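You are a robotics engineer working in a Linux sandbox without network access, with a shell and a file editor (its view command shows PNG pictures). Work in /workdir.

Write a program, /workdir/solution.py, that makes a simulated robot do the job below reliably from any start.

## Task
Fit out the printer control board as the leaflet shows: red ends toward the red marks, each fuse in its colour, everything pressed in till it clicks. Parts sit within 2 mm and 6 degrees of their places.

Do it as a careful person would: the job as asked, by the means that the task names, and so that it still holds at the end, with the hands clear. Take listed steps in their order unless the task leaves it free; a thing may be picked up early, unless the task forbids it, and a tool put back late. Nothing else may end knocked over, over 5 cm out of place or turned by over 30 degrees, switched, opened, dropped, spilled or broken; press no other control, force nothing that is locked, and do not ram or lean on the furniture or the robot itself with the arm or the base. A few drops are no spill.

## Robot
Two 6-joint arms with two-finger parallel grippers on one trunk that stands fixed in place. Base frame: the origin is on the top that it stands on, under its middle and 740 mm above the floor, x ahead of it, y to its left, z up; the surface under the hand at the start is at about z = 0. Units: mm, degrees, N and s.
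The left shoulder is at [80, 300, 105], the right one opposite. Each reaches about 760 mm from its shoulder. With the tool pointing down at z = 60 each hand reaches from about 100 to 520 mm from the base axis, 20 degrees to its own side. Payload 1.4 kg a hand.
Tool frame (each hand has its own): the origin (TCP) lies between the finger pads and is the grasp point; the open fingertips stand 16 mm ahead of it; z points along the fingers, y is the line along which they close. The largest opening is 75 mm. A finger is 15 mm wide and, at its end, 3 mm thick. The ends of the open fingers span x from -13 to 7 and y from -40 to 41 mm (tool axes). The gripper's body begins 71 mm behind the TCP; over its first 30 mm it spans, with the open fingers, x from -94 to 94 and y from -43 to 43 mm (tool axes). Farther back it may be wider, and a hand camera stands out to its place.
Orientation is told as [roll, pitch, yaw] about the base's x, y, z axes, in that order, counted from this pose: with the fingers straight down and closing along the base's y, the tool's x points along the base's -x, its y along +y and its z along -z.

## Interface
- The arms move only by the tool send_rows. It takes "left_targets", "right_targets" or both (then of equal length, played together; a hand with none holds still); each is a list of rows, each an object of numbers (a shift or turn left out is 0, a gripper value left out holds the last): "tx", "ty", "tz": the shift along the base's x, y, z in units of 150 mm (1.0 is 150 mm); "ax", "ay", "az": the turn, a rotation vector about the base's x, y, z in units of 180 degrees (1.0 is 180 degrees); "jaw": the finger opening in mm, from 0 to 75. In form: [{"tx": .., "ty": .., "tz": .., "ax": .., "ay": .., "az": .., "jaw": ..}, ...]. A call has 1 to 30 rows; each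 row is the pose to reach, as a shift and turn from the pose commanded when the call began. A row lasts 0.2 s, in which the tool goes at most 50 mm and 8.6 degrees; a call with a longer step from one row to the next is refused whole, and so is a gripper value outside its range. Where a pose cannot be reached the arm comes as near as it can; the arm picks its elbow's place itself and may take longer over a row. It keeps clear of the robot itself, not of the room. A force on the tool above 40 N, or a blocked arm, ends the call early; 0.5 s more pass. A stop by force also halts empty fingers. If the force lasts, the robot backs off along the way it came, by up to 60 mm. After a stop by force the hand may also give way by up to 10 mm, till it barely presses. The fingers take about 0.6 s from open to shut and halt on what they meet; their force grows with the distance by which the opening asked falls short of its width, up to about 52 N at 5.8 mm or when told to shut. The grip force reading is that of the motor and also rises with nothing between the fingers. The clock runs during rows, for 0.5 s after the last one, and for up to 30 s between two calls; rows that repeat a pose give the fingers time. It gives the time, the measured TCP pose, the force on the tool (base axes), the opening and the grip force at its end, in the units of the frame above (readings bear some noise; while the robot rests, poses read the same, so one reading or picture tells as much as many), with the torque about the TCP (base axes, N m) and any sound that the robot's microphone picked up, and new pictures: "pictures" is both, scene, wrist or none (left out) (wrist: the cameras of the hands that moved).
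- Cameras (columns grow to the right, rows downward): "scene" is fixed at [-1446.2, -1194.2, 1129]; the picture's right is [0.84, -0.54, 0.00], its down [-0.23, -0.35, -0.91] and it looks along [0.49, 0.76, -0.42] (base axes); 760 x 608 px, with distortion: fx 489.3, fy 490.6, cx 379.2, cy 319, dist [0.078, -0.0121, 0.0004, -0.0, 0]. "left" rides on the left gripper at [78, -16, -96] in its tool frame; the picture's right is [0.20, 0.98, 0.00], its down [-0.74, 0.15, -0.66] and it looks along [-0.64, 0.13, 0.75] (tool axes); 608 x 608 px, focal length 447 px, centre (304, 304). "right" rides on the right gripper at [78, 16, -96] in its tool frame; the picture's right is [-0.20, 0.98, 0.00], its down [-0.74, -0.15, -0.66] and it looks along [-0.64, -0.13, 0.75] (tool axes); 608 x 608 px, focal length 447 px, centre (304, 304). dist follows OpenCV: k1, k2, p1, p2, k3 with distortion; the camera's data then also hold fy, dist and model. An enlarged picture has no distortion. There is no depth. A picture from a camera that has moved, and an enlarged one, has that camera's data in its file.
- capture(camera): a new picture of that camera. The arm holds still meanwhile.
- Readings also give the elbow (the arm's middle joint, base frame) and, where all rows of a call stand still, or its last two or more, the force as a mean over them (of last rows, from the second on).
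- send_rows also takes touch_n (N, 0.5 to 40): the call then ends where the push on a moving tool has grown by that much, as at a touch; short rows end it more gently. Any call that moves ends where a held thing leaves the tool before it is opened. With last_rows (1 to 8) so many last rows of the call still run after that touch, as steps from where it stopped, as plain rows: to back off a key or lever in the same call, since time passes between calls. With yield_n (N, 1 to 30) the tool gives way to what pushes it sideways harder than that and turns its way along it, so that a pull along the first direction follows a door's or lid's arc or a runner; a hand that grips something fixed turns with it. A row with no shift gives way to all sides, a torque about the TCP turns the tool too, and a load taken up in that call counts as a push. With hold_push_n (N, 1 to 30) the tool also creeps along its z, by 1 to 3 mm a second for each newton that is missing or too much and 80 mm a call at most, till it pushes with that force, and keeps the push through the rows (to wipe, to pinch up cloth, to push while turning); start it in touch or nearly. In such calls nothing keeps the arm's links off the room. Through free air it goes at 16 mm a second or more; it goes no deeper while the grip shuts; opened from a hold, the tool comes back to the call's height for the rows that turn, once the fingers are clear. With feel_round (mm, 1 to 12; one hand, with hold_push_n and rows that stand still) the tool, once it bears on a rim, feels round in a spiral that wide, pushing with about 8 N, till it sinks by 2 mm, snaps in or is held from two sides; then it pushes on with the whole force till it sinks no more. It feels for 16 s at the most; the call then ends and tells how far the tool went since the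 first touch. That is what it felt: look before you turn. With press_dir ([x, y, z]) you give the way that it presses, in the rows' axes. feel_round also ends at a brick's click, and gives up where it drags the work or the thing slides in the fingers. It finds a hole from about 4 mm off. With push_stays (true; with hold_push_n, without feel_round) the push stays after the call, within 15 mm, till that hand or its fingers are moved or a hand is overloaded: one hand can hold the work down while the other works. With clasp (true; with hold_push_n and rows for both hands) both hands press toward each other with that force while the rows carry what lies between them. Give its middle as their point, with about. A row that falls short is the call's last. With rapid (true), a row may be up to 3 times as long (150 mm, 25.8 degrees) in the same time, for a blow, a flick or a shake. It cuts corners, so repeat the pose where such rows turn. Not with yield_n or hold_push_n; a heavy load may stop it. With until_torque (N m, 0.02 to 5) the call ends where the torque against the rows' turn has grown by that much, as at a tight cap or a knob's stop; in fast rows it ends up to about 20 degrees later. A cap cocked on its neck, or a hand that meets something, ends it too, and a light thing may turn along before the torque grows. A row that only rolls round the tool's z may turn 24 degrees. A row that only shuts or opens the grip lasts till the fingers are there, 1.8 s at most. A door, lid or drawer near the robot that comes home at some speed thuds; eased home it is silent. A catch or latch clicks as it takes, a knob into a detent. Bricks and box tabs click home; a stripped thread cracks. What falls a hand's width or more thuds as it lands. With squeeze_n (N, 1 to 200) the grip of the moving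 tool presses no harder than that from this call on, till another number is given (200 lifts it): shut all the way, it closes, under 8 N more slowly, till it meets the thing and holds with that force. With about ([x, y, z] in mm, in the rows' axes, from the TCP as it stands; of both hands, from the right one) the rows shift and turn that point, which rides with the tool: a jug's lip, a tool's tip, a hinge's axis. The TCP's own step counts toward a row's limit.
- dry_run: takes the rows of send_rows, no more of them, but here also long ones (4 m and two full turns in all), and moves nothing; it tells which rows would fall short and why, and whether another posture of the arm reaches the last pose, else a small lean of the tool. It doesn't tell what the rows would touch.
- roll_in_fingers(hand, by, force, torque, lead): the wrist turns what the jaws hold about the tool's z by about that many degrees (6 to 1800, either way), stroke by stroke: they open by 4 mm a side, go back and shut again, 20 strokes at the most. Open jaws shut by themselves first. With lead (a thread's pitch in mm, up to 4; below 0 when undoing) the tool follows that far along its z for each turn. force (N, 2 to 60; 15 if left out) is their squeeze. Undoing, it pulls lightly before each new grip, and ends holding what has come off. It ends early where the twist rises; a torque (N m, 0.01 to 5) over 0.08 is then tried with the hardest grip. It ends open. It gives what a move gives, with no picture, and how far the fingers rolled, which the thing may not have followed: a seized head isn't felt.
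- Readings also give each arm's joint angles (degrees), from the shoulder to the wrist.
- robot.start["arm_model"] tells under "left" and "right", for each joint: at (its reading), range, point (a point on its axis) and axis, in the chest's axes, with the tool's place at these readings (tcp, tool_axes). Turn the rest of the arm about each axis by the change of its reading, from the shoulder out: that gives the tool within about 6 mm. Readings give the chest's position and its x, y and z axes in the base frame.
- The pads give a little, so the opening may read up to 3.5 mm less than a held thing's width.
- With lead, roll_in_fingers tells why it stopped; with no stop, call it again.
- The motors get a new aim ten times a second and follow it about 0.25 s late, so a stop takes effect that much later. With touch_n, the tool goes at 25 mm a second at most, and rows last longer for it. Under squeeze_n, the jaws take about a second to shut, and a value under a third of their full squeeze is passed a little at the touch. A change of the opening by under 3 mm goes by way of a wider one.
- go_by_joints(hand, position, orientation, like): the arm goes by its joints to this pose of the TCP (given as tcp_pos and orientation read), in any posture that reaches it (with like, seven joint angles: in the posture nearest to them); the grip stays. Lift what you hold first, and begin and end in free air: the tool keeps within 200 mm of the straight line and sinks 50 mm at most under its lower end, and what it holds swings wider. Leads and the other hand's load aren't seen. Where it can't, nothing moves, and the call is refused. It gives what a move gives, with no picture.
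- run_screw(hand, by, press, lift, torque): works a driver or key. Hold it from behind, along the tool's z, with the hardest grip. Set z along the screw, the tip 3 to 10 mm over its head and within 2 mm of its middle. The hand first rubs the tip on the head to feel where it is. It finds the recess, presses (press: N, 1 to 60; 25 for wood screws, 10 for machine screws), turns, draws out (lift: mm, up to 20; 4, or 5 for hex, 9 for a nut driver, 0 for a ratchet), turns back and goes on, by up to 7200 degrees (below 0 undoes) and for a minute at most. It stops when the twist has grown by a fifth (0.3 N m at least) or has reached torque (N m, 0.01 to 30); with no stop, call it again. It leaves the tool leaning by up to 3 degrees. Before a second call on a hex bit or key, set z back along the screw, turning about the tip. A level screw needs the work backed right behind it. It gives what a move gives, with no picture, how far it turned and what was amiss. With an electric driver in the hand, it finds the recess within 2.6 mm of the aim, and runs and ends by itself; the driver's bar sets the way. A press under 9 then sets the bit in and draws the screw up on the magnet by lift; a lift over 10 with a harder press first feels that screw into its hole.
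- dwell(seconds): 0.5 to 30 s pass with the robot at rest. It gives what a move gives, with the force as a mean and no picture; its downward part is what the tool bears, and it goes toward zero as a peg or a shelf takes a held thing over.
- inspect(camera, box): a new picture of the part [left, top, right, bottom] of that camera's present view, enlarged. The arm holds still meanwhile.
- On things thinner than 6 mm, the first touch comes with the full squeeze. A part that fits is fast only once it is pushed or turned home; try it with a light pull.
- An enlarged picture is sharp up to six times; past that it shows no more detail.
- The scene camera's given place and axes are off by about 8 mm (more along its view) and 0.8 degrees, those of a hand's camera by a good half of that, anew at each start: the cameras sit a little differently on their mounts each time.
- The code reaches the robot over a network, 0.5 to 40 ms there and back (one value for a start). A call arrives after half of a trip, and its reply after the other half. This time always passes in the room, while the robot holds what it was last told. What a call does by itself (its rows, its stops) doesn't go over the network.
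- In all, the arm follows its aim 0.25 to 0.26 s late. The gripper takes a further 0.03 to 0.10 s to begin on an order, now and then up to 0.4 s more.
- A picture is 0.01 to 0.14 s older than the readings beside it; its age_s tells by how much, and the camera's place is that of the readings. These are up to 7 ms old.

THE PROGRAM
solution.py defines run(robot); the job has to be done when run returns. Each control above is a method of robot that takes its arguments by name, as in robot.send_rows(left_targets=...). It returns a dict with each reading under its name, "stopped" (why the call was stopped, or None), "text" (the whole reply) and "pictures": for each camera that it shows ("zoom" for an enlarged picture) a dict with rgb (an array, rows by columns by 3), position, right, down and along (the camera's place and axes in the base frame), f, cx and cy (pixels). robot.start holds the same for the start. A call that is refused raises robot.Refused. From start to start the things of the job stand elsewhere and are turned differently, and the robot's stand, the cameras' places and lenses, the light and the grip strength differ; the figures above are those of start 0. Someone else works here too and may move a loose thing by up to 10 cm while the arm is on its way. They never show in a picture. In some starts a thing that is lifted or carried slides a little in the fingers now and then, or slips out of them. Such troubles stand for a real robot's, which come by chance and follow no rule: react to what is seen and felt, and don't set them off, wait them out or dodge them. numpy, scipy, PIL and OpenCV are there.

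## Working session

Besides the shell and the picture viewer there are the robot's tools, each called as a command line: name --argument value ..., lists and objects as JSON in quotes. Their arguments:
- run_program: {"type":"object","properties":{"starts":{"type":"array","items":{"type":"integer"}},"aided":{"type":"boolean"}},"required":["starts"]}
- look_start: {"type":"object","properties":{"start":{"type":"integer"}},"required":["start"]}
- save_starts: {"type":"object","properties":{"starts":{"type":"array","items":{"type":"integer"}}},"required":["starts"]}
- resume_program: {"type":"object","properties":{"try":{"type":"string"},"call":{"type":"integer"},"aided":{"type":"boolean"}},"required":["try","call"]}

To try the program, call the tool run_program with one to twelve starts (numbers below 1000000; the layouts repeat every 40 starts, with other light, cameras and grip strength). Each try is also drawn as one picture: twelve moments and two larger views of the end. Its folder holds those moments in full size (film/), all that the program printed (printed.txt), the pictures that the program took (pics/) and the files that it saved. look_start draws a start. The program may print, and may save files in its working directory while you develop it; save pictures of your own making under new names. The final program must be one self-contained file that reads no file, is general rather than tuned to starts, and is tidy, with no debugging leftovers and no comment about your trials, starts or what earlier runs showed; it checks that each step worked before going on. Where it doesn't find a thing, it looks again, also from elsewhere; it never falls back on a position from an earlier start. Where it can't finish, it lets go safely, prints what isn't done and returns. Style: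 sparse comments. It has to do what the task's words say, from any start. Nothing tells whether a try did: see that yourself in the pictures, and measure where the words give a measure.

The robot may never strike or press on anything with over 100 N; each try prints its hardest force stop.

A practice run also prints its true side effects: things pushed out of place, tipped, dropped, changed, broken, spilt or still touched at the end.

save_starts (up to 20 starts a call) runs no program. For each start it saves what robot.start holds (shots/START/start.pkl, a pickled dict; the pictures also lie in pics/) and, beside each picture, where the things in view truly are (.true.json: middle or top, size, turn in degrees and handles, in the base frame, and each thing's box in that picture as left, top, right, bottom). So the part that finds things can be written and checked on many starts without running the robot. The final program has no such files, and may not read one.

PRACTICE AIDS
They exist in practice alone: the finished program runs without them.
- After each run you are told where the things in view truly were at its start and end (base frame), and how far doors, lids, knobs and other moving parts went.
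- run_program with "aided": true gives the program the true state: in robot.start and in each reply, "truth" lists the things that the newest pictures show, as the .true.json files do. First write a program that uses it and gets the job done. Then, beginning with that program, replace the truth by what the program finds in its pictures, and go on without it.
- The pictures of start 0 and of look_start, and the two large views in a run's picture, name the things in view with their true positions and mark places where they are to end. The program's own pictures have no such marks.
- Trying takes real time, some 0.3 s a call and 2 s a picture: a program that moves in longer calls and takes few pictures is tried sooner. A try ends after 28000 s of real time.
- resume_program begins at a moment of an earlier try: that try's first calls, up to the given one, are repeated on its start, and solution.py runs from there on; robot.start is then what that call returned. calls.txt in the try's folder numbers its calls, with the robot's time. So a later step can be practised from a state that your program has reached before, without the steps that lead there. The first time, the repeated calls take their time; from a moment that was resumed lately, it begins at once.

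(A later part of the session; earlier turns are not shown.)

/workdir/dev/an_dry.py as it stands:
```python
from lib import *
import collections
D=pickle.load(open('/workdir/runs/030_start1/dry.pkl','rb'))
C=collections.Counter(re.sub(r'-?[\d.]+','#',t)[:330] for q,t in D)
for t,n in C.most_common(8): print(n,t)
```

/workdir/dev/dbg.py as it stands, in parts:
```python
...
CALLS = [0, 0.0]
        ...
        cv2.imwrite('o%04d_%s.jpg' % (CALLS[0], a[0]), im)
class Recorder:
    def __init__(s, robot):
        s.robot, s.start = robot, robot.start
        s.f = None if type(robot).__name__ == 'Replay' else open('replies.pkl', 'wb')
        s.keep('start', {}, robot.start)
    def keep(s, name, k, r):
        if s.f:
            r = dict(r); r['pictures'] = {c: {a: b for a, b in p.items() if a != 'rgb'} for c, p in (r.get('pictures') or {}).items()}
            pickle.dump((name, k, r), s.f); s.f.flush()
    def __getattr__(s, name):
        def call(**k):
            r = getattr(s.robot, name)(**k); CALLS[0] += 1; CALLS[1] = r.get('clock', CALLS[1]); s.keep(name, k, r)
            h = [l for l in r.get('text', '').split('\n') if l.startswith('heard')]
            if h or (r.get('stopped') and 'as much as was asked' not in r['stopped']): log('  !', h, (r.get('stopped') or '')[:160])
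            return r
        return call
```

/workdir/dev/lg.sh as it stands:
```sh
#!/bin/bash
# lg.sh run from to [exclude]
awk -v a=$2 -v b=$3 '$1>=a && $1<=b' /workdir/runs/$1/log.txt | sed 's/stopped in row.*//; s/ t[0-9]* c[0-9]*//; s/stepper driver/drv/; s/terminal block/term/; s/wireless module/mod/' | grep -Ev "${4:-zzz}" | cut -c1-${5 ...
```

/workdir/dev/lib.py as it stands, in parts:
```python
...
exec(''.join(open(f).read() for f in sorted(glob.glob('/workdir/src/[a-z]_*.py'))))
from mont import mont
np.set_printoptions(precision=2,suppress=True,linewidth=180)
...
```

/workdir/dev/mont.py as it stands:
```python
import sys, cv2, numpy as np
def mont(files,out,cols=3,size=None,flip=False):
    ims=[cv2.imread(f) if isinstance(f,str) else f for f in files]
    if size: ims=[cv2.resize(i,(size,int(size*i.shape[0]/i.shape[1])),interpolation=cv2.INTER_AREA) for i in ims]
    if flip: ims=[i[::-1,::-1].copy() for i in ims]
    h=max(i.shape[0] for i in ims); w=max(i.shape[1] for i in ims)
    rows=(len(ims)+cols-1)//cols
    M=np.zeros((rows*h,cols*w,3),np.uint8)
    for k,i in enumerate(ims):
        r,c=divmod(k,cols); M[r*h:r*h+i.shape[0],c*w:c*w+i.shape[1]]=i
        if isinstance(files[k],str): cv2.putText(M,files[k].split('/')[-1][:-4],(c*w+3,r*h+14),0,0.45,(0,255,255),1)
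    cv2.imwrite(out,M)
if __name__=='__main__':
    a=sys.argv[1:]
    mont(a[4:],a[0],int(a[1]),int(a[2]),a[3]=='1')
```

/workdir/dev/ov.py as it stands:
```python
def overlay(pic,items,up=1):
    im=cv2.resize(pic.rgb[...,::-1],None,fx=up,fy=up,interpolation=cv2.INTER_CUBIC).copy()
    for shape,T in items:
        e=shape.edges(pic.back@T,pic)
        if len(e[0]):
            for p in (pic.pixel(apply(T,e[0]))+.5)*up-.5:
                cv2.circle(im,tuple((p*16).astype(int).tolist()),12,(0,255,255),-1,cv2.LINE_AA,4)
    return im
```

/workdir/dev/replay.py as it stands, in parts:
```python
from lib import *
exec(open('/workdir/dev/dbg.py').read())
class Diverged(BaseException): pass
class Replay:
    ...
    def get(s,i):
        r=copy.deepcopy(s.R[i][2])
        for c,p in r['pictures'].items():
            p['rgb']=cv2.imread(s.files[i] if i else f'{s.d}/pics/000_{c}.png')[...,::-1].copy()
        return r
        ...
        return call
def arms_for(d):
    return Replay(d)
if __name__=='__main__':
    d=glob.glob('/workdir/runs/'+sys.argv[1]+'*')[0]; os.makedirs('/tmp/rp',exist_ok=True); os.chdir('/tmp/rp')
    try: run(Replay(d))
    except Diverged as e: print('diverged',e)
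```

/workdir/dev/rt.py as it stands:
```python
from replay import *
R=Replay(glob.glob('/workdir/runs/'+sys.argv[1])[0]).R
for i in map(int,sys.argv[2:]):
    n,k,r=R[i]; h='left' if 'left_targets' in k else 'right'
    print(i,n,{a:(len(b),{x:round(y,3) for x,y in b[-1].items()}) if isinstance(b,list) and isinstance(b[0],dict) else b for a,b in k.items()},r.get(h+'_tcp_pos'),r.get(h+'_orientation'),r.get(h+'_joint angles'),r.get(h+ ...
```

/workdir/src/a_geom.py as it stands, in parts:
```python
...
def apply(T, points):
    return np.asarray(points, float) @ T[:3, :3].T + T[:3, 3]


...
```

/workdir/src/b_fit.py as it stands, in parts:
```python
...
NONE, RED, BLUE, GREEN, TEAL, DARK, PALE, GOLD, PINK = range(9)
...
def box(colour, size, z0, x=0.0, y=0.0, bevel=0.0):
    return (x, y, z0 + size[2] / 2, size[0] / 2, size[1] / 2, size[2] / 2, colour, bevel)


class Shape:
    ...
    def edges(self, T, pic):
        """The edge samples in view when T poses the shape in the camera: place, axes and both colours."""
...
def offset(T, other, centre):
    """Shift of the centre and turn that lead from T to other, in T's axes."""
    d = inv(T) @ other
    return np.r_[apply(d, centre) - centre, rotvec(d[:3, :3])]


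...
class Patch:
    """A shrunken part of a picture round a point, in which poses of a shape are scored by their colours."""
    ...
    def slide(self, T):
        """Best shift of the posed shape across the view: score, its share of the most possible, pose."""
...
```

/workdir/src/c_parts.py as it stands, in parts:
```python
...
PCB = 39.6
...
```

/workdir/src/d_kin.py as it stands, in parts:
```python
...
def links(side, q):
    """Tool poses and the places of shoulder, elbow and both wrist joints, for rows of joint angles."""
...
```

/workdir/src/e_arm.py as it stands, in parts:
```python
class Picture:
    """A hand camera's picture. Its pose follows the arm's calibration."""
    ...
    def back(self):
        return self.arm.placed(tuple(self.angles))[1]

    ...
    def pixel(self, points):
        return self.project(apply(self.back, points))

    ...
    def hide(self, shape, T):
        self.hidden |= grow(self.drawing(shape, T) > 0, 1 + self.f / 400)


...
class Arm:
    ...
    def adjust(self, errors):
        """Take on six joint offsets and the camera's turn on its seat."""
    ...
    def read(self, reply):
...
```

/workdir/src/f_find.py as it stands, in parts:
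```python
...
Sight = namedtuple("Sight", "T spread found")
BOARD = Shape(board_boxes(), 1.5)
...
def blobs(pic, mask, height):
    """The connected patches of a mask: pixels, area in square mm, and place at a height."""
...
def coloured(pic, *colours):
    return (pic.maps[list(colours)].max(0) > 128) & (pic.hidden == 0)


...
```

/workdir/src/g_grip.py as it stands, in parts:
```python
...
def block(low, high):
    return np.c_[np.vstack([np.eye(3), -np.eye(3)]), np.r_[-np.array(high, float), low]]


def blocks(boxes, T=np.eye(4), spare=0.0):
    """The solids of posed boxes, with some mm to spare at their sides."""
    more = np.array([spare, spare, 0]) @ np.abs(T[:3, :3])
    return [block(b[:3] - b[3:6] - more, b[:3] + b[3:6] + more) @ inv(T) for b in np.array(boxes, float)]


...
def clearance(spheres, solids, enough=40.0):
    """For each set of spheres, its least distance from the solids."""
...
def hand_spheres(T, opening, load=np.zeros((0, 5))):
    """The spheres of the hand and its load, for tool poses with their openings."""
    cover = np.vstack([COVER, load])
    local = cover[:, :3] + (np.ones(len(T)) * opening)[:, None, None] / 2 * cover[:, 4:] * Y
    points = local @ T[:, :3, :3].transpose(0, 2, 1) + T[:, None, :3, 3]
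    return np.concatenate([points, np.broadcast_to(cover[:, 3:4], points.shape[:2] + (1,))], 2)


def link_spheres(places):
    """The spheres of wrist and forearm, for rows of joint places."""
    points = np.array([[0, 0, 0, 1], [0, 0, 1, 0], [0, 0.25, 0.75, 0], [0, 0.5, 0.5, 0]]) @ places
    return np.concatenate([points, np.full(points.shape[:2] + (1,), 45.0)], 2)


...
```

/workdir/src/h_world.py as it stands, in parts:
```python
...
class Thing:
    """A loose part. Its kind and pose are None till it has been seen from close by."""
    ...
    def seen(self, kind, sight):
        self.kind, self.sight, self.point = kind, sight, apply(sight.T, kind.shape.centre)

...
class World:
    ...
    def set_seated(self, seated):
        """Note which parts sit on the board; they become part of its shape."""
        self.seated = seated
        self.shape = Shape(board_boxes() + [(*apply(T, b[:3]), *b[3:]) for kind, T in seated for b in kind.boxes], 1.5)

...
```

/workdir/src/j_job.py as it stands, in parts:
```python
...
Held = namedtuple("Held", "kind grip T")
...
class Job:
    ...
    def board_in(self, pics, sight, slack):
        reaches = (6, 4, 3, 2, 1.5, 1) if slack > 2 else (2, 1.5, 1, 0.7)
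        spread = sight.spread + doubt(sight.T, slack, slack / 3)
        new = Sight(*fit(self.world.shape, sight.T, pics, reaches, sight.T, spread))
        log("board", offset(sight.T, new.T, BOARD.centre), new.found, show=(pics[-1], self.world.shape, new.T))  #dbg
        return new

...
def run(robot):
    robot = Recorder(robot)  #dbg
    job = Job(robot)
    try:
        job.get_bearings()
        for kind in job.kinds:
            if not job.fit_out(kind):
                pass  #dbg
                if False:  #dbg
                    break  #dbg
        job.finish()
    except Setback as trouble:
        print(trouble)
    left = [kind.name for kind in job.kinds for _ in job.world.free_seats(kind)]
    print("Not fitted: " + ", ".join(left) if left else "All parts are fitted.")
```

```bash
cd /workdir/dev; cat >> an_dry.py <<'E'
np.set_printoptions(precision=0)
q=np.array([d[0] for d in D]); bad=np.array(["robot's body" in d[1] for d in D]); oth=np.array(["other arm" in d[1] for d in D])
T,P=links(1,q); H=hand_spheres(T,25); L=link_spheres(P)
S={'foot':block((-55,-50,0),(52,50,50)),'mast':block((-120,-36,0),(36,36,700)),'col':blocks([box(NONE,(90,90,150),0,60,300)])[0],'colR':blocks([box(NONE,(90,90,150),0,60,-300)])[0]}
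F={k+n:clearance(sp,[s],99) for k,s in S.items() for n,sp in (('H',H),('L',L))}
def seg(p,a,b):
    d=(b-a)[:,None]; t=np.clip(((p-a[:,None])*d).sum(2)/(d*d).sum(2),0,1); return np.linalg.norm(p-a[:,None]-t[...,None]*d,axis=2)
F['upper']=(seg(H[...,:3],P[:,0],P[:,1])-H[...,3]).min(1)
F['fore']=(seg(H[...,:3],P[:,1],P[:,1]+0.8*(P[:,2]-P[:,1]))-H[...,3]).min(1)
for i in np.flatnonzero(bad|oth):
    print('O' if oth[i] else 'B',q[i],T[i,:3,3],{k:round(v[i]) for k,v in F.items() if v[i]<(80 if k in('upper','fore') else 35)},re.findall(r'by ([\d.]+) mm and ([\d.]+)',D[i][1])[0])
for k,v in F.items(): print(k,np.sort(v[~bad&~oth])[[0,3,10,30]])
E
OMP_NUM_THREADS=1 python an_dry.py | tail -n +9
```

```text
B [ 97.  -3. 143.  70. 106. -86.] [136. 192.  30.] {'mastL': 10, 'colH': 33, 'upper': 61, 'fore': 55} ('12.0', '15.0')
B [ -1. -11. 145.  83.  62.  83.] [124. 185.  80.] {'colH': -3, 'upper': 22, 'fore': 45} ('8.0', '12.0')
B [118.  -2. 133.  85. 102. -57.] [ 83. 195.  81.] {'mastL': 12, 'colH': 35, 'upper': 70, 'fore': 44} ('27.0', '34.0')
B [ 87.  42.  75.  51.  95. -75.] [ 145. -175.   13.] {'mastL': -3, 'colRH': 18, 'fore': 67} ('8.0', '2.0')
B [106. -12. 137.  72.  94. -41.] [ 71. 192.  54.] {'mastL': 26, 'colH': 8, 'upper': 66, 'fore': 54} ('30.0', '20.0')
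O [87. 38. 63. 50. 94. -1.] [ 100. -212.   97.] {'mastH': 27, 'mastL': -4, 'colRH': 17, 'fore': 68} ('9.0', '1.0')
B [ 37.  -1. 134.  84.  91.  66.] [ 97. 224.  63.] {'colH': 5, 'upper': 57, 'fore': 45} ('15.0', '6.0')
B [ 61.  17. 129.  85.  79. -93.] [116. 224.  31.] {'colH': 10, 'fore': 44} ('10.0', '7.0')
B [ 82.  10. 138.  83. 101. -55.] [133. 258.  63.] {'mastL': 12, 'colH': -1, 'upper': 52, 'fore': 46} ('8.0', '6.0')
B [ 79.  -3. 142.  71. 122.  97.] [128. 216.  13.] {'mastL': 19, 'colH': 20, 'upper': 62, 'fore': 54} ('9.0', '4.0')
B [ 58. -24. 139.  77.  86.   7.] [ 81. 234.  71.] {'colH': 0, 'colL': 33, 'upper': -4, 'fore': 50} ('16.0', '2.0')
B [ 72. -12. 137.  78.  71. -87.] [ 78. 198.  48.] {'colH': 31, 'upper': 64, 'fore': 49} ('36.0', '22.0')
B [ 55. -15. 139.  68.  88.  38.] [ 91. 195.  45.] {'colH': 12, 'upper': 57, 'fore': 57} ('14.0', '2.0')
B [ 75.   5. 147.  69. 107. -71.] [160. 269.  22.] {'colH': 0, 'upper': 48, 'fore': 56} ('23.0', '18.0')
B [ 66.   1. 140.  75. 115. 106.] [125. 229.  14.] {'colH': 9, 'upper': 67, 'fore': 51} ('8.0', '4.0')
B [ 89. -66. 134.  73. 112.  -7.] [129. 209. 155.] {'colH': -1, 'upper': 23, 'fore': 53} ('4.0', '3.0')
B [ 60. -13. 148.  62.  96. -34.] [132. 258.  15.] {'colH': -3, 'upper': 40, 'fore': 60} ('4.0', '1.0')
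B [109.  -9. 148.  72. 104. -52.] [115. 233.  39.] {'colH': 3, 'upper': 31, 'fore': 54} ('36.0', '34.0')
O [ 86.  39.  56.  57.  84. -80.] [ 123. -239.  127.] {'mastL': 0, 'colRH': -4, 'fore': 63} ('17.0', '4.0')
B [105.   8. 143.  45. 128. -79.] [149. 103.  11.] {'footH': -2, 'footL': 13, 'mastH': 12, 'mastL': -2, 'fore': 70} ('30.0', '29.0')
B [ 47.  13. 129.  84.  90.  -3.] [113. 249.  72.] {'colH': 3, 'upper': 20, 'fore': 44} ('9.0', '3.0')
B [ 22. -47. 135.  65. 107.  -5.] [206. 298. 129.] {'colH': 0, 'upper': 27, 'fore': 58} ('9.0', '3.0')
O [  86.   52.   62.   62.  127. -107.] [ 227. -193.   42.] {'mastL': 2, 'colRH': 15, 'colRL': 28, 'fore': 60} ('19.0', '6.0')
B [ 54.   3. 133.  77.  56. -78.] [ 79. 174.  40.] {'fore': 50} ('9.0', '4.0')
B [  9. -23. 134.  83.  84.  13.] [124. 264.  94.] {'colH': 9, 'upper': 14, 'fore': 46} ('6.0', '2.0')
B [ 75.  -9. 153.  63. 125. -73.] [206. 257.  43.] {'colH': -1, 'upper': 48, 'fore': 60} ('10.0', '13.0')
B [110. -11. 145.  64.  97. -96.] [ 81. 169.  12.] {'colH': 20, 'upper': 60, 'fore': 59} ('24.0', '21.0')
B [ 60. -41. 153.  56.  59. -74.] [ 85. 158.  34.] {'colH': 12, 'colL': 6, 'upper': 47, 'fore': 64} ('6.0', '3.0')
B [122. -20. 152.  59. 109. -51.] [ 89. 185.  21.] {'colH': 11, 'colL': 26, 'upper': 40, 'fore': 62} ('27.0', '26.0')
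B [ 24. -23. 130.  86.  91.   5.] [126. 269. 110.] {'colH': 8, 'upper': 16, 'fore': 43} ('3.0', '0.0')
O [ 87.  47.  66.  56. 123.  -3.] [ 175. -155.   31.] {'footH': 25, 'mastL': -4, 'colRH': 8, 'colRL': 35, 'fore': 64} ('7.0', '1.0')
O [ 86.  41.  49.  63.  89. -23.] [ 109. -209.  134.] {'mastL': 0, 'colRH': 17, 'fore': 60} ('7.0', '1.0')
O [ 86.  56.  43.  76. 129. -80.] [ 229. -187.   98.] {'mastL': 2, 'colRH': -4, 'colRL': 15, 'fore': 50} ('8.0', '2.0')
B [  84.   31.  101.   17.   65. -105.] [  80. -212.   11.] {'mastL': 6, 'colRH': 21} ('40.0', '13.0')
B [ 40. -10. 139.  85. 114.  72.] [121. 289.  63.] {'colH': 1, 'colL': 33, 'upper': 32, 'fore': 44} ('16.0', '6.0')
B [ 39. -34. 151.  36.  61. -27.] [168. 133.  46.] {'colH': -3, 'colL': 28, 'upper': 40, 'fore': 74} ('24.0', '10.0')
B [ 10. -31. 143.  80.  75.  87.] [129. 201.  77.] {'colH': -5, 'colL': 27, 'upper': 39, 'fore': 48} ('4.0', '3.0')
B [ 82.  25. 105.   6.  90.  82.] [  87. -222.   54.] {'mastL': 12, 'colRH': 12} ('32.0', '5.0')
B [ 46. -35. 134.  78.  99. -14.] [147. 261. 104.] {'colH': 6, 'upper': 20, 'fore': 49} ('10.0', '2.0')
B [ -8. -19. 136.  84.  90.  23.] [120. 293.  88.] {'colH': -2, 'upper': 21, 'fore': 45} ('22.0', '8.0')
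B [ 59. -28. 139.  71.  76. -49.] [111. 203.  65.] {'colH': 11, 'upper': 56, 'fore': 54} ('7.0', '3.0')
B [130.   7. 138.  70. 127. -67.] [ 84. 122.  60.] {'footH': 26, 'mastH': 10, 'mastL': 34, 'fore': 55} ('3.0', '4.0')
B [78. 51. 47. 71. 76. 47.] [  92. -194.   70.] {'colRH': 7, 'colRL': 32, 'fore': 54} ('10.0', '0.0')
B [121.  -4. 132.  77. 120. -78.] [ 89. 117.  90.] {'mastH': 15, 'mastL': 20, 'fore': 50} ('46.0', '47.0')
B [100.  -4. 140.  71. 113.  58.] [ 75. 210.  29.] {'footH': 29, 'mastL': 8, 'colH': 4, 'upper': 54, 'fore': 55} ('30.0', '8.0')
B [124.  -4. 136.  75. 127. -25.] [100. 154.  93.] {'footH': 33, 'mastL': 32, 'upper': 64, 'fore': 51} ('26.0', '38.0')
B [ 82. -15. 143.  78. 128.   8.] [163. 262.  89.] {'colH': 3, 'upper': -11, 'fore': 49} ('34.0', '21.0')
footH [-3.  2.  7. 16.]
footL [28. 47. 54. 70.]
mastH [-5. -5. -3.  2.]
mastL [-4. -3. -0.  5.]
colH [-5. -3. -0.  2.]
colL [-2. -0. 10. 24.]
colRH [-3.  7. 13. 26.]
colRL [23. 34. 43. 57.]
upper [ 9. 22. 30. 41.]
fore [43. 43. 44. 45.]
```

```bash
cd /workdir/dev; cat > an_dry2.py <<'E'
exec(open('an_dry.py').read().split('for i in np.flatnonzero')[0].replace('for t,n in C.most_common(8): print(n,t)',''))
from replay import Replay
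q2=np.array([[101,-15,150,53,133,-83],[104,-37,156,60,134,-89],[81,-39,153,55,112,-113],[87,-41,156,53,121,-108],[111,-34,152,71,135,-73],[100,-39,156,59,131,-93],[102,-40,149,72,128,-82]],float)
home=np.array([35.,0,100,80,90,0])
def feats(q):
    T,P=links(1,q); H=hand_spheres(T,25); L=link_spheres(P)
    return np.array([np.minimum(clearance(L,[S['mast']],99),clearance(H,[S['mast'],S['foot']],99)+15),clearance(H,[S['col']],99),np.minimum(clearance(H,[S['colR']],99),clearance(L,[S['colR']],99)),(seg(H[...,:3],P[:,0],P[:,1])-H[...,3]).min(1), np.where((np.abs(H[...,1]-150)<100)&(H[...,2]<200),H[...,0]-H[...,3],999).min(1)]).T
Fp=np.min([feats(home+s*(q-home)) for s in (0.67,0.8,0.9,1)],0); B=bad|oth
for m in [(15,15,20,30),(20,15,20,35),(20,21,20,35),(25,25,25,40)]:
    safe=(Fp[:,:4]>m).all(1); print(m,'safe',safe.sum(),'bad among',(safe&B).sum(),'unsafe',(~safe).sum(),(~safe&B).sum())
safe=(Fp[:,:4]>(15,15,20,30)).all(1)
for i in np.flatnonzero(safe&B): print(q[i],T[i,:3,3],Fp[i])
print(feats(q2))
for i in np.flatnonzero(safe&~B&(T[:,0,3]<100)&(T[:,1,3]>140)): print('ok',q[i],T[i,:3,3],Fp[i])
near=np.abs(q-q2[0]).max(1); 
for i in np.argsort(near)[:6]: print(B[i],q[i],T[i,:3,3],Fp[i])
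E
OMP_NUM_THREADS=1 python an_dry2.py
```

```text
(15, 15, 20, 30) safe 633 bad among 3 unsafe 269 44
(20, 15, 20, 35) safe 596 bad among 2 unsafe 306 45
(20, 21, 20, 35) safe 560 bad among 2 unsafe 342 45
(25, 25, 25, 40) safe 479 bad among 2 unsafe 423 45
[ 79.1  -2.9 142.5  70.8 122.   97.1] [128.2 215.8  12.9] [ 18.8  20.1  99.   61.6 -19.6]
[ 72.3 -11.9 136.7  78.3  70.6 -87. ] [ 78.  198.   47.9] [40.  31.  99.  64.   8.1]
[ 54.1   3.5 132.7  76.7  55.8 -78.3] [ 79.4 174.5  40.3] [64.2 44.3 99.  84.2 57.3]
[[ 50.7  50.   99.   79.3  -9.1]
 [ 87.    9.9  99.   38.6  -4.7]
 [ 79.7  15.6  99.   45.1  38.7]
 [ 81.2  13.8  99.   44.4  26.4]
 [ 97.4   5.2  99.   31.9 -16.8]
 [ 87.2   9.2  99.   37.9   2.7]
 [ 99.    3.1  99.   32.9  24.1]]
ok [ 39.3 -60.3 130.3  82.1  83.   50.6] [ 91.9 203.9 155.5] [99.  15.5 99.  76.7 66.8]
ok [  67.6   -9.5  130.1   80.6   60.4 -101.1] [ 71.7 154.7  65.6] [43.6 56.7 99.  96.6 20.5]
ok [ 61.6 -10.2 129.3  72.7  81.7  38.1] [ 79.5 157.3  75.5] [65.  36.2 99.  76.7 -4.1]
ok [ 36.5 -50.2 133.2  78.6  63.7  45.1] [ 71.6 165.1 155.2] [99.  24.6 99.  83.4 61.7]
ok [104.9 -21.9 125.   85.9 121.5  99.1] [ 71.3 148.7 116.4] [ 15.6  49.8  99.  104.7 -82.8]
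ok [ 73.3 -17.4 127.3  75.7  83.  -22. ] [ 93.1 176.7  94.1] [35.2 20.6 99.  41.3 41.4]
ok [ 44.8 -10.2 124.7  83.4  64.2  40.5] [ 79.2 142.6 127.1] [86.7 45.  99.  85.4 66.1]
ok [ 73.  -22.6 128.4  76.   93.8  47.6] [ 78.4 166.5  98.6] [ 50.2  23.1  99.   79.7 -35.1]
ok [109.8 -36.7 127.6  78.3 100.7 -54.3] [ 79.2 158.9 141.3] [ 45.5  40.4  99.   95.3 -33. ]
ok [ 82.4 -13.7 139.8  63.8  78.7 -71.4] [ 86.1 167.5  26.4] [22.5 40.1 99.  79.3 -4.1]
False [119.7 -25.6 141.8  51.3 124.3 -94.7] [ 75.7  65.  107.7] [ 13.6  61.8  99.  109.8 -58.7]
False [ 81.1 -12.2 144.1  47.4 131.7 -64.1] [224.5 154.4  71.9] [ 25.4  55.2  99.  115.1  49.7]
False [113.7 -17.3 131.4  73.  126.6 -84.3] [117.4  96.9 132.4] [  1.1  65.9  99.  107.3 -25.7]
False [ 91.8 -17.6 144.   32.  115.3 -72.1] [161.7  60.6  62.7] [ 10.   64.8  99.  142.1  14.4]
False [ 79.2 -23.8 129.   63.6 133.1 -67.8] [234.7 148.1 172.5] [ 36.8  61.5  99.  137.9  91.2]
False [122.1 -30.9 154.7  50.  128.9 -60.2] [110.4 127.9  64.5] [ 38.3  14.7  99.   67.4 -48.2]
```

```bash
cd /workdir/dev; export OMP_NUM_THREADS=1; python rt.py 029_start4 273 275 276 392 454 | cut -c1-700; python - <<'E'
from replay import *
import collections
C=collections.Counter()
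for d in glob.glob('/workdir/runs/029*'):
    for n,k,r in Replay(d).R[1:]:
        for l in r['text'].split('\n'):
            if not re.match(r'(left|right)_|clock|chest|\w+ joints allow',l): C[re.sub(r'-?[\d.]+','#',re.sub('left|right','H',l))[:110]]+=1
for t,n in C.most_common(30): print(n,t)
E
```

```text
273 send_rows {'right_targets': (24, {'tx': 0.372, 'ty': -1.691, 'tz': 0.351, 'ax': 0.579, 'ay': -0.039, 'az': -0.711})} [213.9, -249.0, 167.1] [-35.1, 12.0, 65.8] [58.3, -18.0, 0.0, 119.8, 84.8, 126.3, -9.1] [-0.2, -1.7, -0.9] | right hand out of reach, approached as far as the arm can: row 10 (row 10: the arm would meet the other arm; short by 8.0 mm and 6.0 degrees)
275 send_rows {'left_targets': (18, {'tx': -0.372, 'ty': 3.829, 'tz': 0.608, 'ax': 0.321, 'ay': -0.119, 'az': 0.186})} [272.4, -164.7, 138.2] [-46.4, 15.4, 2.4] [50.6, 29.4, 0.0, 82.9, 32.6, 54.4, 71.2] [0.8, -1.6, 0.4] | left hand out of reach, approached as far as the arm can: row 1 (row 1: the arm would meet the other arm; short by 38.0 mm and 6.0 degrees)
276 send_rows {'right_targets': (20, {'tx': 0.12, 'ty': 2.301, 'tz': 0.231, 'ax': 0.353, 'ay': 0.149, 'az': -0.334, 'jaw': 75.0})} [262.7, -133.0, 250.7] [10.1, -24.2, 22.4] [34.5, -9.8, 0.0, 85.3, 78.9, 85.0, 11.0] [1.2, 1.5, 2.2] | right hand out of reach, approached as far as the arm can: row 14 (row 14: the arm would meet the other arm; short by 30.0 mm and 4.0 degrees) / stops so far: 1 / stopped in row 14 (left hand): the arm was blocked (arm near the other arm); the commanded pose is now the measured one
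392 send_rows {'right_targets': (3, {'tx': -0.01, 'ty': 0.138, 'tz': -0.479, 'ax': 0.004, 'ay': -0.002, 'az': 0.004}), 'touch_n': 18} [118.8, 190.5, 57.8] [-2.6, -21.2, 104.6] [83.2, 41.6, 0.0, 63.2, 54.5, 84.9, -20.0] [0.4, -0.8, 2.2] | right hand out of reach, approached as far as the arm can: row 3 (row 3: the arm would meet the robot's body; short by 19.0 mm and 0.0 degrees) / stops so far: 3
454 send_rows {'left_targets': (2, {'tx': 0.104, 'ty': -0.038, 'tz': -0.232, 'ax': -0.003, 'ay': 0.008, 'az': -0.003}), 'touch_n': 18} [176.1, 160.3, 87.7] [2.3, 43.9, 168.2] [104.3, -36.7, 0.0, 155.6, 60.4, 133.9, -88.7] [-1.1, 0.9, 1.8] | left hand out of reach, approached as far as the arm can: row 2 (row 2: the arm would meet the robot's body; short by 22.0 mm and 1.0 degrees) / stops so far: 3
1289 stops so far: #, the hardest at # N
1053 # times; it has an f, cx and cy of its own
993 taken
663 H hand out of reach, approached as far as the arm can: row # (row #: the arm would meet the robot's body; shor
351 head pan, tilt: [#, #]
264 stopped in row # (H hand): the force on the tool changed by as much as was asked; the commanded pose now lies 
133 stops so far: #
53 heard: snap
9 H hand out of reach, approached as far as the arm can: row # (row #: the arm would meet the other arm; short b
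6 stopped in row # (H hand): the force on the tool passed its limit at # N (the readings are from after the stop
3 stopped in row # (H hand): the arm was blocked (arm near the other arm); the commanded pose is now the measure
1 heard: pop
```

```bash
cd /workdir; for r in 0 9 13 15 34; do echo "== $r"; grep -E 'SETBACK' runs/029_start$r/log.txt | sed 's/ t[0-9]* c[0-9]*//; s/stopped in row.*//' | awk '{k=$0; sub(/^[0-9]+ /,"",k); if(!(k in s)){s[k]=1; print}}' | cut -c1-110; done
```

```text
== 0
410 SETBACK the board is no longer where it was (None None)
430 SETBACK the board isn't to be seen (None None)
== 9
168 SETBACK the stepper driver is no longer where it was (None None)
255 SETBACK no way to take the stepper driver (None None)
355 SETBACK the other hand didn't get the red fuse (None None)
456 SETBACK the wireless module is no longer where it was (None None)
== 13
134 SETBACK the stepper driver is no longer where it was (None None)
279 SETBACK the other hand didn't get the blue fuse (None None)
326 SETBACK no way to take the red fuse (None None)
== 15
239 SETBACK the blue fuse is no longer where it was (None None)
477 SETBACK the terminal block has slid in the fingers (None None)
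497 SETBACK the board isn't to be seen (None None)
581 SETBACK the terminal block is no longer where it was (None None)
767 SETBACK the board is no longer where it was (None None)
== 34
138 SETBACK the stepper driver is no longer where it was (None None)
273 SETBACK no way to take the stepper driver (None None)
383 SETBACK the blue fuse doesn't go in (None None)
635 SETBACK the seat is out of reach with this grip (None None)
1105 SETBACK the wireless module is no longer where it was (None None)
1182 SETBACK the wireless module doesn't go in (None None)
1523 SETBACK the board is no longer where it was (None None)
```

```bash
cd /workdir; for a in "9 168" "9 456" "13 134" "34 138" "34 217" "34 1105" "15 239" "15 581"; do set -- $a; echo "= $a"; dev/lg.sh 029_start$1 $(($2-6)) $2 'SETBACK' 110 | tail -3; done; cd runs; python ../dev/mont.py /tmp/m.png 4 340 1 029_start9/o0168_follow.jpg 029_start9/o0456_follow.jpg 029_start13/o0134_follow.jpg 029_start34/o0138_follow.jpg 029_start34/o0217_follow.jpg 029_start34/o1105_follow.jpg 029_start15/o0239_follow.jpg 029_start15/o0581_follow.jpg
```

```text
= 9 168
164 PICK drv [453.4 211.7 17.5] left 1 10.30 0.00 [ 0.1 0. -1. ]
166 follow drv [-1.1 -1.1 -2.3 0.1 0.4 -0.3] 0.98 0.57
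168 follow drv [ 0. 0. -0. 0. -0. -0.] 0.00 -0.52
= 9 456
452 PICK mod [ 88.6 -455. 7.5] right 40 22.60 0.36 [ 0.2 0.1 -1. ]
454 follow mod [ 3.3 1.1 1.4 0.7 0.1 -0.2] 0.79 0.76
456 follow mod [-1.1 0. -0.1 -0.4 0.1 -0.1] 0.83 0.17
= 13 134
132 confirm [ 0.1 -0.4 0.7 0.3 -0.1 0.2] 0.81
132 PICK drv [356.6 328.7 17. ] left 0 10.30 0.00 [-0. 0. -1.]
134 follow drv [-0.7 -0.1 -0.3 -0.3 -0.3 -0.3] 0.92 0.21
= 34 138
134 PICK drv [411.5 215.4 11.1] left 0 10.30 0.00 [-0. -0. -1.]
136 follow drv [ 0.8 -0.1 0.4 -0. -0.4 -0.1] 0.93 0.30
138 follow drv [ 0.4 -0.4 -0.5 0.1 0. -0. ] 0.93 0.19
= 34 217
215 confirm [-0.1 0.1 0.5 -0.5 0.1 -0.1] 0.85
215 PICK drv [205.8 473.3 17.2] left 1 10.30 0.00 [-0. 0. -1.]
217 follow drv [ 0. -0. -0. -0. -0. -0.] 0.00 -0.57
= 34 1105
1100 PICK mod [280.2 0.6 5.5] left 37 22.60 0.30 [-0. -0. -1.]
1103 follow mod [ 2.7 1.7 -0.1 -2.5 0.2 -0.4] 0.89 0.71
1105 follow mod [-0.2 0.1 0.6 0.7 -0.1 0.2] 0.79 0.24
= 15 239
234 PICK blue fuse [259.8 26.2 2.7] right 189 19.10 1.28 [ 0. 0.4 -0.9]
237 follow blue fuse [-0.2 0.9 1. -0.7 -1.6 -0.4] 0.52 0.68
239 follow blue fuse [-0.2 1. -0.1 -0. -0.1 -0.2] 0.22 0.28
= 15 581
576 follow term [-2.3 -2.3 -1.6 0.7 0.4 0. ] 0.98 0.69
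578 follow term [-0.8 0.8 0.2 -0.2 0.1 -0. ] 0.88 0.51
581 follow term [ 0.4 -0. 0.1 -0.2 0. 0. ] 0.81 0.15
```

View /tmp/m.png

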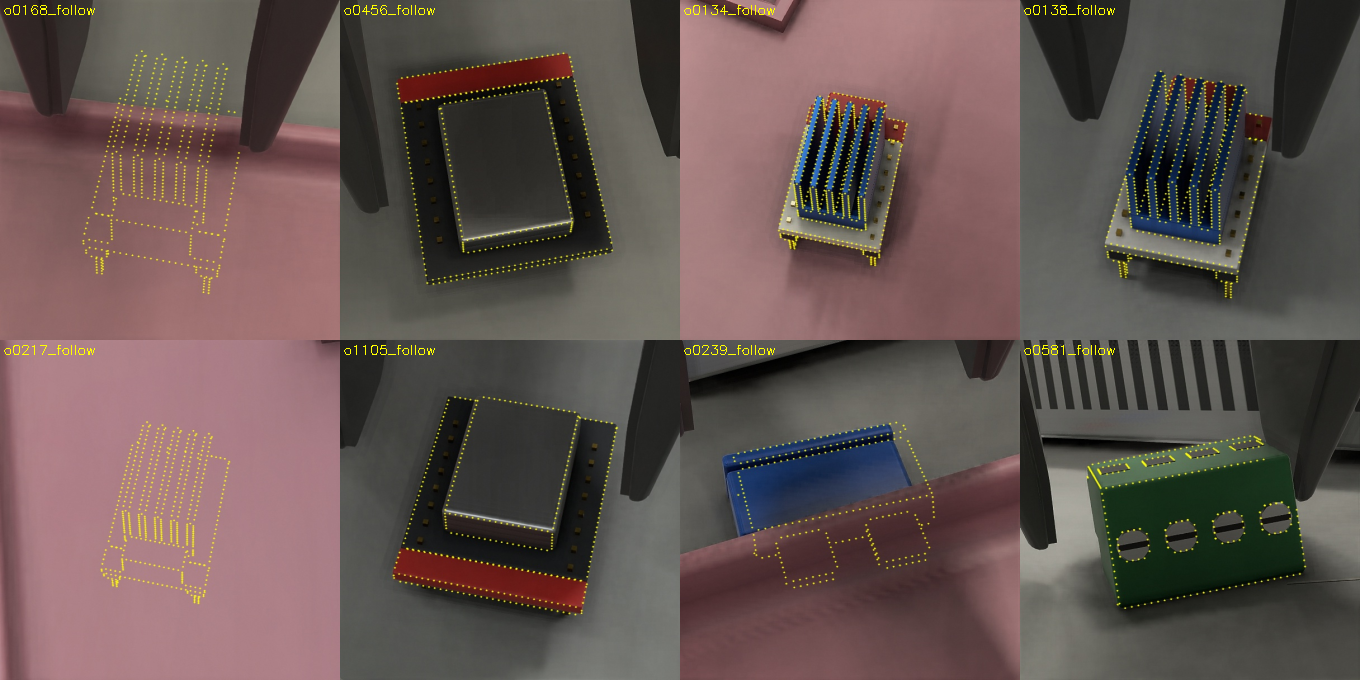

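```bash
cd /workdir; git init -q . 2>/dev/null; printf 'runs\nshots\nstart0\n*.pkl\n__pycache__\n' > .gitignore; git add -A >/dev/null 2>&1; git -c user.name=a -c user.email=a@b commit -qm base; 
python - <<'E'
s=open('dev/dbg.py').read()
s=s.replace("class Recorder:","""JOB = []
def snapshot(job):
    w, n = job.world, job.kinds.index
    return dict(arms=[(a.seat, a.errors, a.balance, a.held and (n(a.held.kind), a.held.grip, a.held.T)) for a in job.arms], board=w.board, leaflet=w.leaflet, trays=w.trays,
                things=[(t.point, t.colours, t.kind and n(t.kind), t.sight and tuple(t.sight)) for t in w.things], seated=[(n(k), T) for k, T in w.seated])
def restore(job, s):
    w = job.world
    for a, (seat, errors, balance, held) in zip(job.arms, s['arms']):
        a.seat, a.balance = seat, balance; a.adjust(errors); a.held = held and Held(job.kinds[held[0]], *held[1:])
    w.board, w.leaflet, w.trays, w.things = s['board'], s['leaflet'], s['trays'], []
    for p, c, k, sight in s['things']:
        t = Thing(p, c); w.things.append(t)
        if k is not None: t.seen(job.kinds[k], Sight(*sight))
    w.set_seated([(job.kinds[k], T) for k, T in s['seated']])
class Recorder:""")
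s=s.replace("        s.keep('start', {}, robot.start)","        s.g = open('states.pkl', 'wb')\n        s.keep('start', {}, robot.start)")
s=s.replace("            r = getattr(s.robot, name)(**k);","            if JOB: pickle.dump((CALLS[0], snapshot(JOB[0])), s.g); s.g.flush()\n            r = getattr(s.robot, name)(**k);")
open('dev/dbg.py','w').write(s)
s=open('src/j_job.py').read()
s=s.replace("    job = Job(robot)\n","    job = Job(robot)\n    JOB.append(job)  #dbg\n")
open('src/j_job.py','w').write(s)
s=open('dev/replay.py').read()
s=s.replace("""def arms_for(d):
    return Replay(d)
""","""class Moment:
    '''job(i): the job as it was just before call i+1; pic(i): the picture of call i'''
    def __init__(s,name):
        s.d=glob.glob('/workdir/runs/'+name)[0]; s.R=Replay(s.d); s.S={}
        with open(s.d+'/states.pkl','rb') as f:
            try:
                while True: i,st=pickle.load(f); s.S[i]=st
            except (EOFError,pickle.UnpicklingError): pass
        s.j=Job(s.R)
    def job(s,i):
        restore(s.j,s.S[i])
        for a in s.j.arms:
            k=i
            while a.name+'_tcp_pos' not in s.R.R[k][2]: k-=1
            a.read(s.R.R[k][2])
        return s.j
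    def pic(s,i):
        j=s.job(i-1); n,k,r=s.R.R[i]; return Picture(list(s.R.get(i)['pictures'].values())[0],j.arms[k['camera']=='right'])
def overlay(pic,shape,T):
    im=pic.rgb[...,::-1].copy(); e=shape.edges(pic.back@T,pic); im[pic.hidden>0]//=2
    if len(e[0]):
        for p in pic.pixel(apply(T,e[0])): cv2.circle(im,tuple((p*16).astype(int).tolist()),16,(0,255,255),-1,cv2.LINE_AA,4)
    return im
""")
s=s.replace("os.makedirs('/tmp/rp',exist_ok=True); os.chdir('/tmp/rp')\n    try: run(Replay(d))","o='/tmp/rp'+sys.argv[1]; os.makedirs(o,exist_ok=True); os.chdir(o)\n    try: run(Replay(d,int(sys.argv[2]) if sys.argv[2:] else 10**9))")
open('dev/replay.py','w').write(s)
E
cd dev; export OMP_NUM_THREADS=1; (python replay.py 029_start0; python replay.py 029_start9 460) & (python replay.py 029_start15 800;  python replay.py 029_start13 330); wait; for n in 0 9 15 13; do cp /tmp/rp029_start$n/states.pkl ../runs/029_start$n/; tail -1 /tmp/rp029_start$n/log.txt | cut -c1-100; done
```

```text
bash: git: command not found
Traceback (most recent call last):
  File "/workdir/dev/replay.py", line 51, in <module>
    try: run(Replay(d,int(sys.argv[2]) if sys.argv[2:] else 10**9))
         ~~~^^^^^^^^^^^^^^^^^^^^^^^^^^^^^^^^^^^^^^^^^^^^^^^^^^^^^^^
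  File "<string>", line 1787, in run
NameError: name 'Recorder' is not defined
Traceback (most recent call last):
  File "/workdir/dev/replay.py", line 51, in <module>
    try: run(Replay(d,int(sys.argv[2]) if sys.argv[2:] else 10**9))
         ~~~^^^^^^^^^^^^^^^^^^^^^^^^^^^^^^^^^^^^^^^^^^^^^^^^^^^^^^^
  File "<string>", line 1787, in run
NameError: name 'Recorder' is not defined
Traceback (most recent call last):
  File "/workdir/dev/replay.py", line 51, in <module>
    try: run(Replay(d,int(sys.argv[2]) if sys.argv[2:] else 10**9))
         ~~~^^^^^^^^^^^^^^^^^^^^^^^^^^^^^^^^^^^^^^^^^^^^^^^^^^^^^^^
  File "<string>", line 1787, in run
NameError: name 'Recorder' is not defined
Traceback (most recent call last):
  File "/workdir/dev/replay.py", line 51, in <module>
    try: run(Replay(d,int(sys.argv[2]) if sys.argv[2:] else 10**9))
         ~~~^^^^^^^^^^^^^^^^^^^^^^^^^^^^^^^^^^^^^^^^^^^^^^^^^^^^^^^
  File "<string>", line 1787, in run
NameError: name 'Recorder' is not defined
cp: cannot stat '/tmp/rp029_start0/states.pkl': No such file or directory
tail: cannot open '/tmp/rp029_start0/log.txt' for reading: No such file or directory
cp: cannot stat '/tmp/rp029_start9/states.pkl': No such file or directory
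tail: cannot open '/tmp/rp029_start9/log.txt' for reading: No such file or directory
cp: cannot stat '/tmp/rp029_start15/states.pkl': No such file or directory
tail: cannot open '/tmp/rp029_start15/log.txt' for reading: No such file or directory
cp: cannot stat '/tmp/rp029_start13/states.pkl': No such file or directory
tail: cannot open '/tmp/rp029_start13/log.txt' for reading: No such file or directory
```

```bash
cd /workdir; rm -f .gitignore; mkdir -p dev/bak; cp -r src dev/bak/src029; cd dev; sed -i "s#^from mont import mont#exec(open('/workdir/dev/dbg.py').read())\nfrom mont import mont#" lib.py; sed -i "/^exec(open('\/workdir\/dev\/dbg.py')/d" replay.py;  export OMP_NUM_THREADS=1; (python replay.py 029_start0; python replay.py 029_start9 460) & (python replay.py 029_start15 800;  python replay.py 029_start13 330); wait; for n in 0 9 15 13; do cp /tmp/rp029_start$n/states.pkl ../runs/029_start$n/; tail -1 /tmp/rp029_start$n/log.txt | cut -c1-100; done
```

```text
diverged 801
Not fitted: fan bridge
diverged 331
diverged 461
615 t1176 c221 put -0.92 stopped in row 5 (right hand): the force on the tool changed by as much as 
460 t774 c132 find board [304.12 -41.05 39.6 ] [305.08 -38.25 0.3 ]
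799 t1450 c206 find board [219.46 169.01 39.6 ] [308.85 169.85 0.51]
330 t546 c81 find board [235.55 -2.01 39.6 ] None
```

```bash
cd /workdir/dev; export OMP_NUM_THREADS=1; for n in 0 15 13; do grep -h 'find board' ../runs/029_start$n/log.txt | grep None | awk '{printf "%s ", $1}'; echo; done; ./lg.sh 029_start0 404 414; ./lg.sh 029_start15 470 480; cat > v4.py <<'E'
from replay import *
ims=[]
for n,calls in ((0,(412,414,457)),(15,(481,483,767)),(13,(330,))):
    M=Moment(f'029_start{n}')
    for c in calls:
        while c not in M.R.files: c+=1
        pic=M.pic(c); j=M.j; w=j.world; a=pic.arm
        if a.held: pic.hide(a.held.kind.shape,a.T@a.held.T)
        s=j.board_in([pic],Sight(w.board,np.zeros((6,6)),1),3.0)
        print(n,c,s.found,[round(x[1]) for x in blobs(pic,coloured(pic,GREEN),PCB) if x[1]>300],Patch(pic,w.shape,apply(w.board,PCB*Z),10).slide(s.T)[1],offset(w.board,s.T,BOARD.centre))
        ims.append(overlay(pic,w.shape,s.T))
mont(ims,'/tmp/m.png',4,350,True)
E
python v4.py
```

```text
414 418 423 425 430 433 437 442 444 449 461 465 470 472 477 480 484 489 491 496 499 503 508 510 515 518 522 527 529 534 537 541 546 548 553 556 560 565 567 572 575 579 584 586 591 594 598 603 605 610 
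481 483 487 492 494 585 588 593 616 619 624 647 650 655 678 681 686 709 712 717 773 775 779 781 783 789 792 794 796 802 804 806 813 815 817 823 825 829 832 834 836 842 844 846 853 855 857 863 865 869 872 874 878 883 888 911 913 917 922 927 930 932 934 940 942 944 951 953 957 962 967 970 972 974 980 982 984 991 993 995 1001 1003 1007 1010 1012 1014 1020 1022 1024 1031 1033 1037 1042 1047 1050 1052 1054 1060 1062 1064 1071 1073 1077 1082 1087 1090 1092 1096 1101 1106 1109 1111 1113 1119 1121 1123 1152 1154 1158 1163 1168 1171 1173 1175 1181 1183 1185 1192 1194 1198 1203 1208 1211 1213 1217 1222 1227 1230 1232 1236 1241 1246 1249 1251 1255 1260 1265 1268 1270 1272 1278 1280 1282 1289 1291 1295 1300 1305 1308 1310 1312 1318 1320 1322 1329 1331 1333 1339 1341 1345 1348 1350 1352 1358 1360 1362 
330 333 339 
404 grasp fan bridge 43.30 44 [-0.8 -0.7 0.5 0.2 -0.1 -0.1]
407 hold fan bridge 43.30 [ 0.5 -0.1 -0. -0.1 0.1 -0.1] 0.90
407 STEP seat right 0.26 [ 0. 22. 39.6]
409 hold fan bridge 43.30 [-0.2 0. 0.1 -0. -0.1 -0. ] 0.90
410 board [0. 0. 0. 0. 0. 0.] 0.00
410 SETBACK the board is no longer where it was (None None)
414 find board [351.8 63.6 39.6] None
472 grasp term 11.70 13.10 [-0.1 -0.3 -0.6 0.1 0. 0.1]
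475 hold term 11.70 [-0.2 0.4 -1.1 0.5 -0.4 0.5] 0.86
475 STEP seat left 0.26 [ -8. -30. 40.1]
477 hold term 11.70 [ 2. -0.3 -2.5 -0.7 0.9 0.1] 0.61
477 SETBACK the term has slid in the fingers (None None)
0 414 0.9225984796129924 [10661, 591] 0.5267227 [-1.39 -1.33 -0.12 -0.33  0.3  -0.03]
0 414 0.9225984796129924 [10661, 591] 0.5267227 [-1.39 -1.33 -0.12 -0.33  0.3  -0.03]
0 457 0.0 [] 0.06481092 [0. 0. 0. 0. 0. 0.]
15 481 0.8950795947901592 [6929, 381] 0.2030361 [ 1.04  0.28 -0.51 -0.37  0.25  0.26]
15 483 0.9324726911618669 [6204, 405, 339] 0.22639674 [ 2.1   0.4  -0.65 -0.47  0.2   0.27]
15 767 0.7766990291262136 [601] -0.16213863 [ 2.4   6.06 -1.24 -0.06 -0.13 -0.41]
13 330 0.9463519313304721 [10422, 1100] 0.57570016 [-0.75 -1.76 -0.16 -0.08  0.14 -0.28]
```

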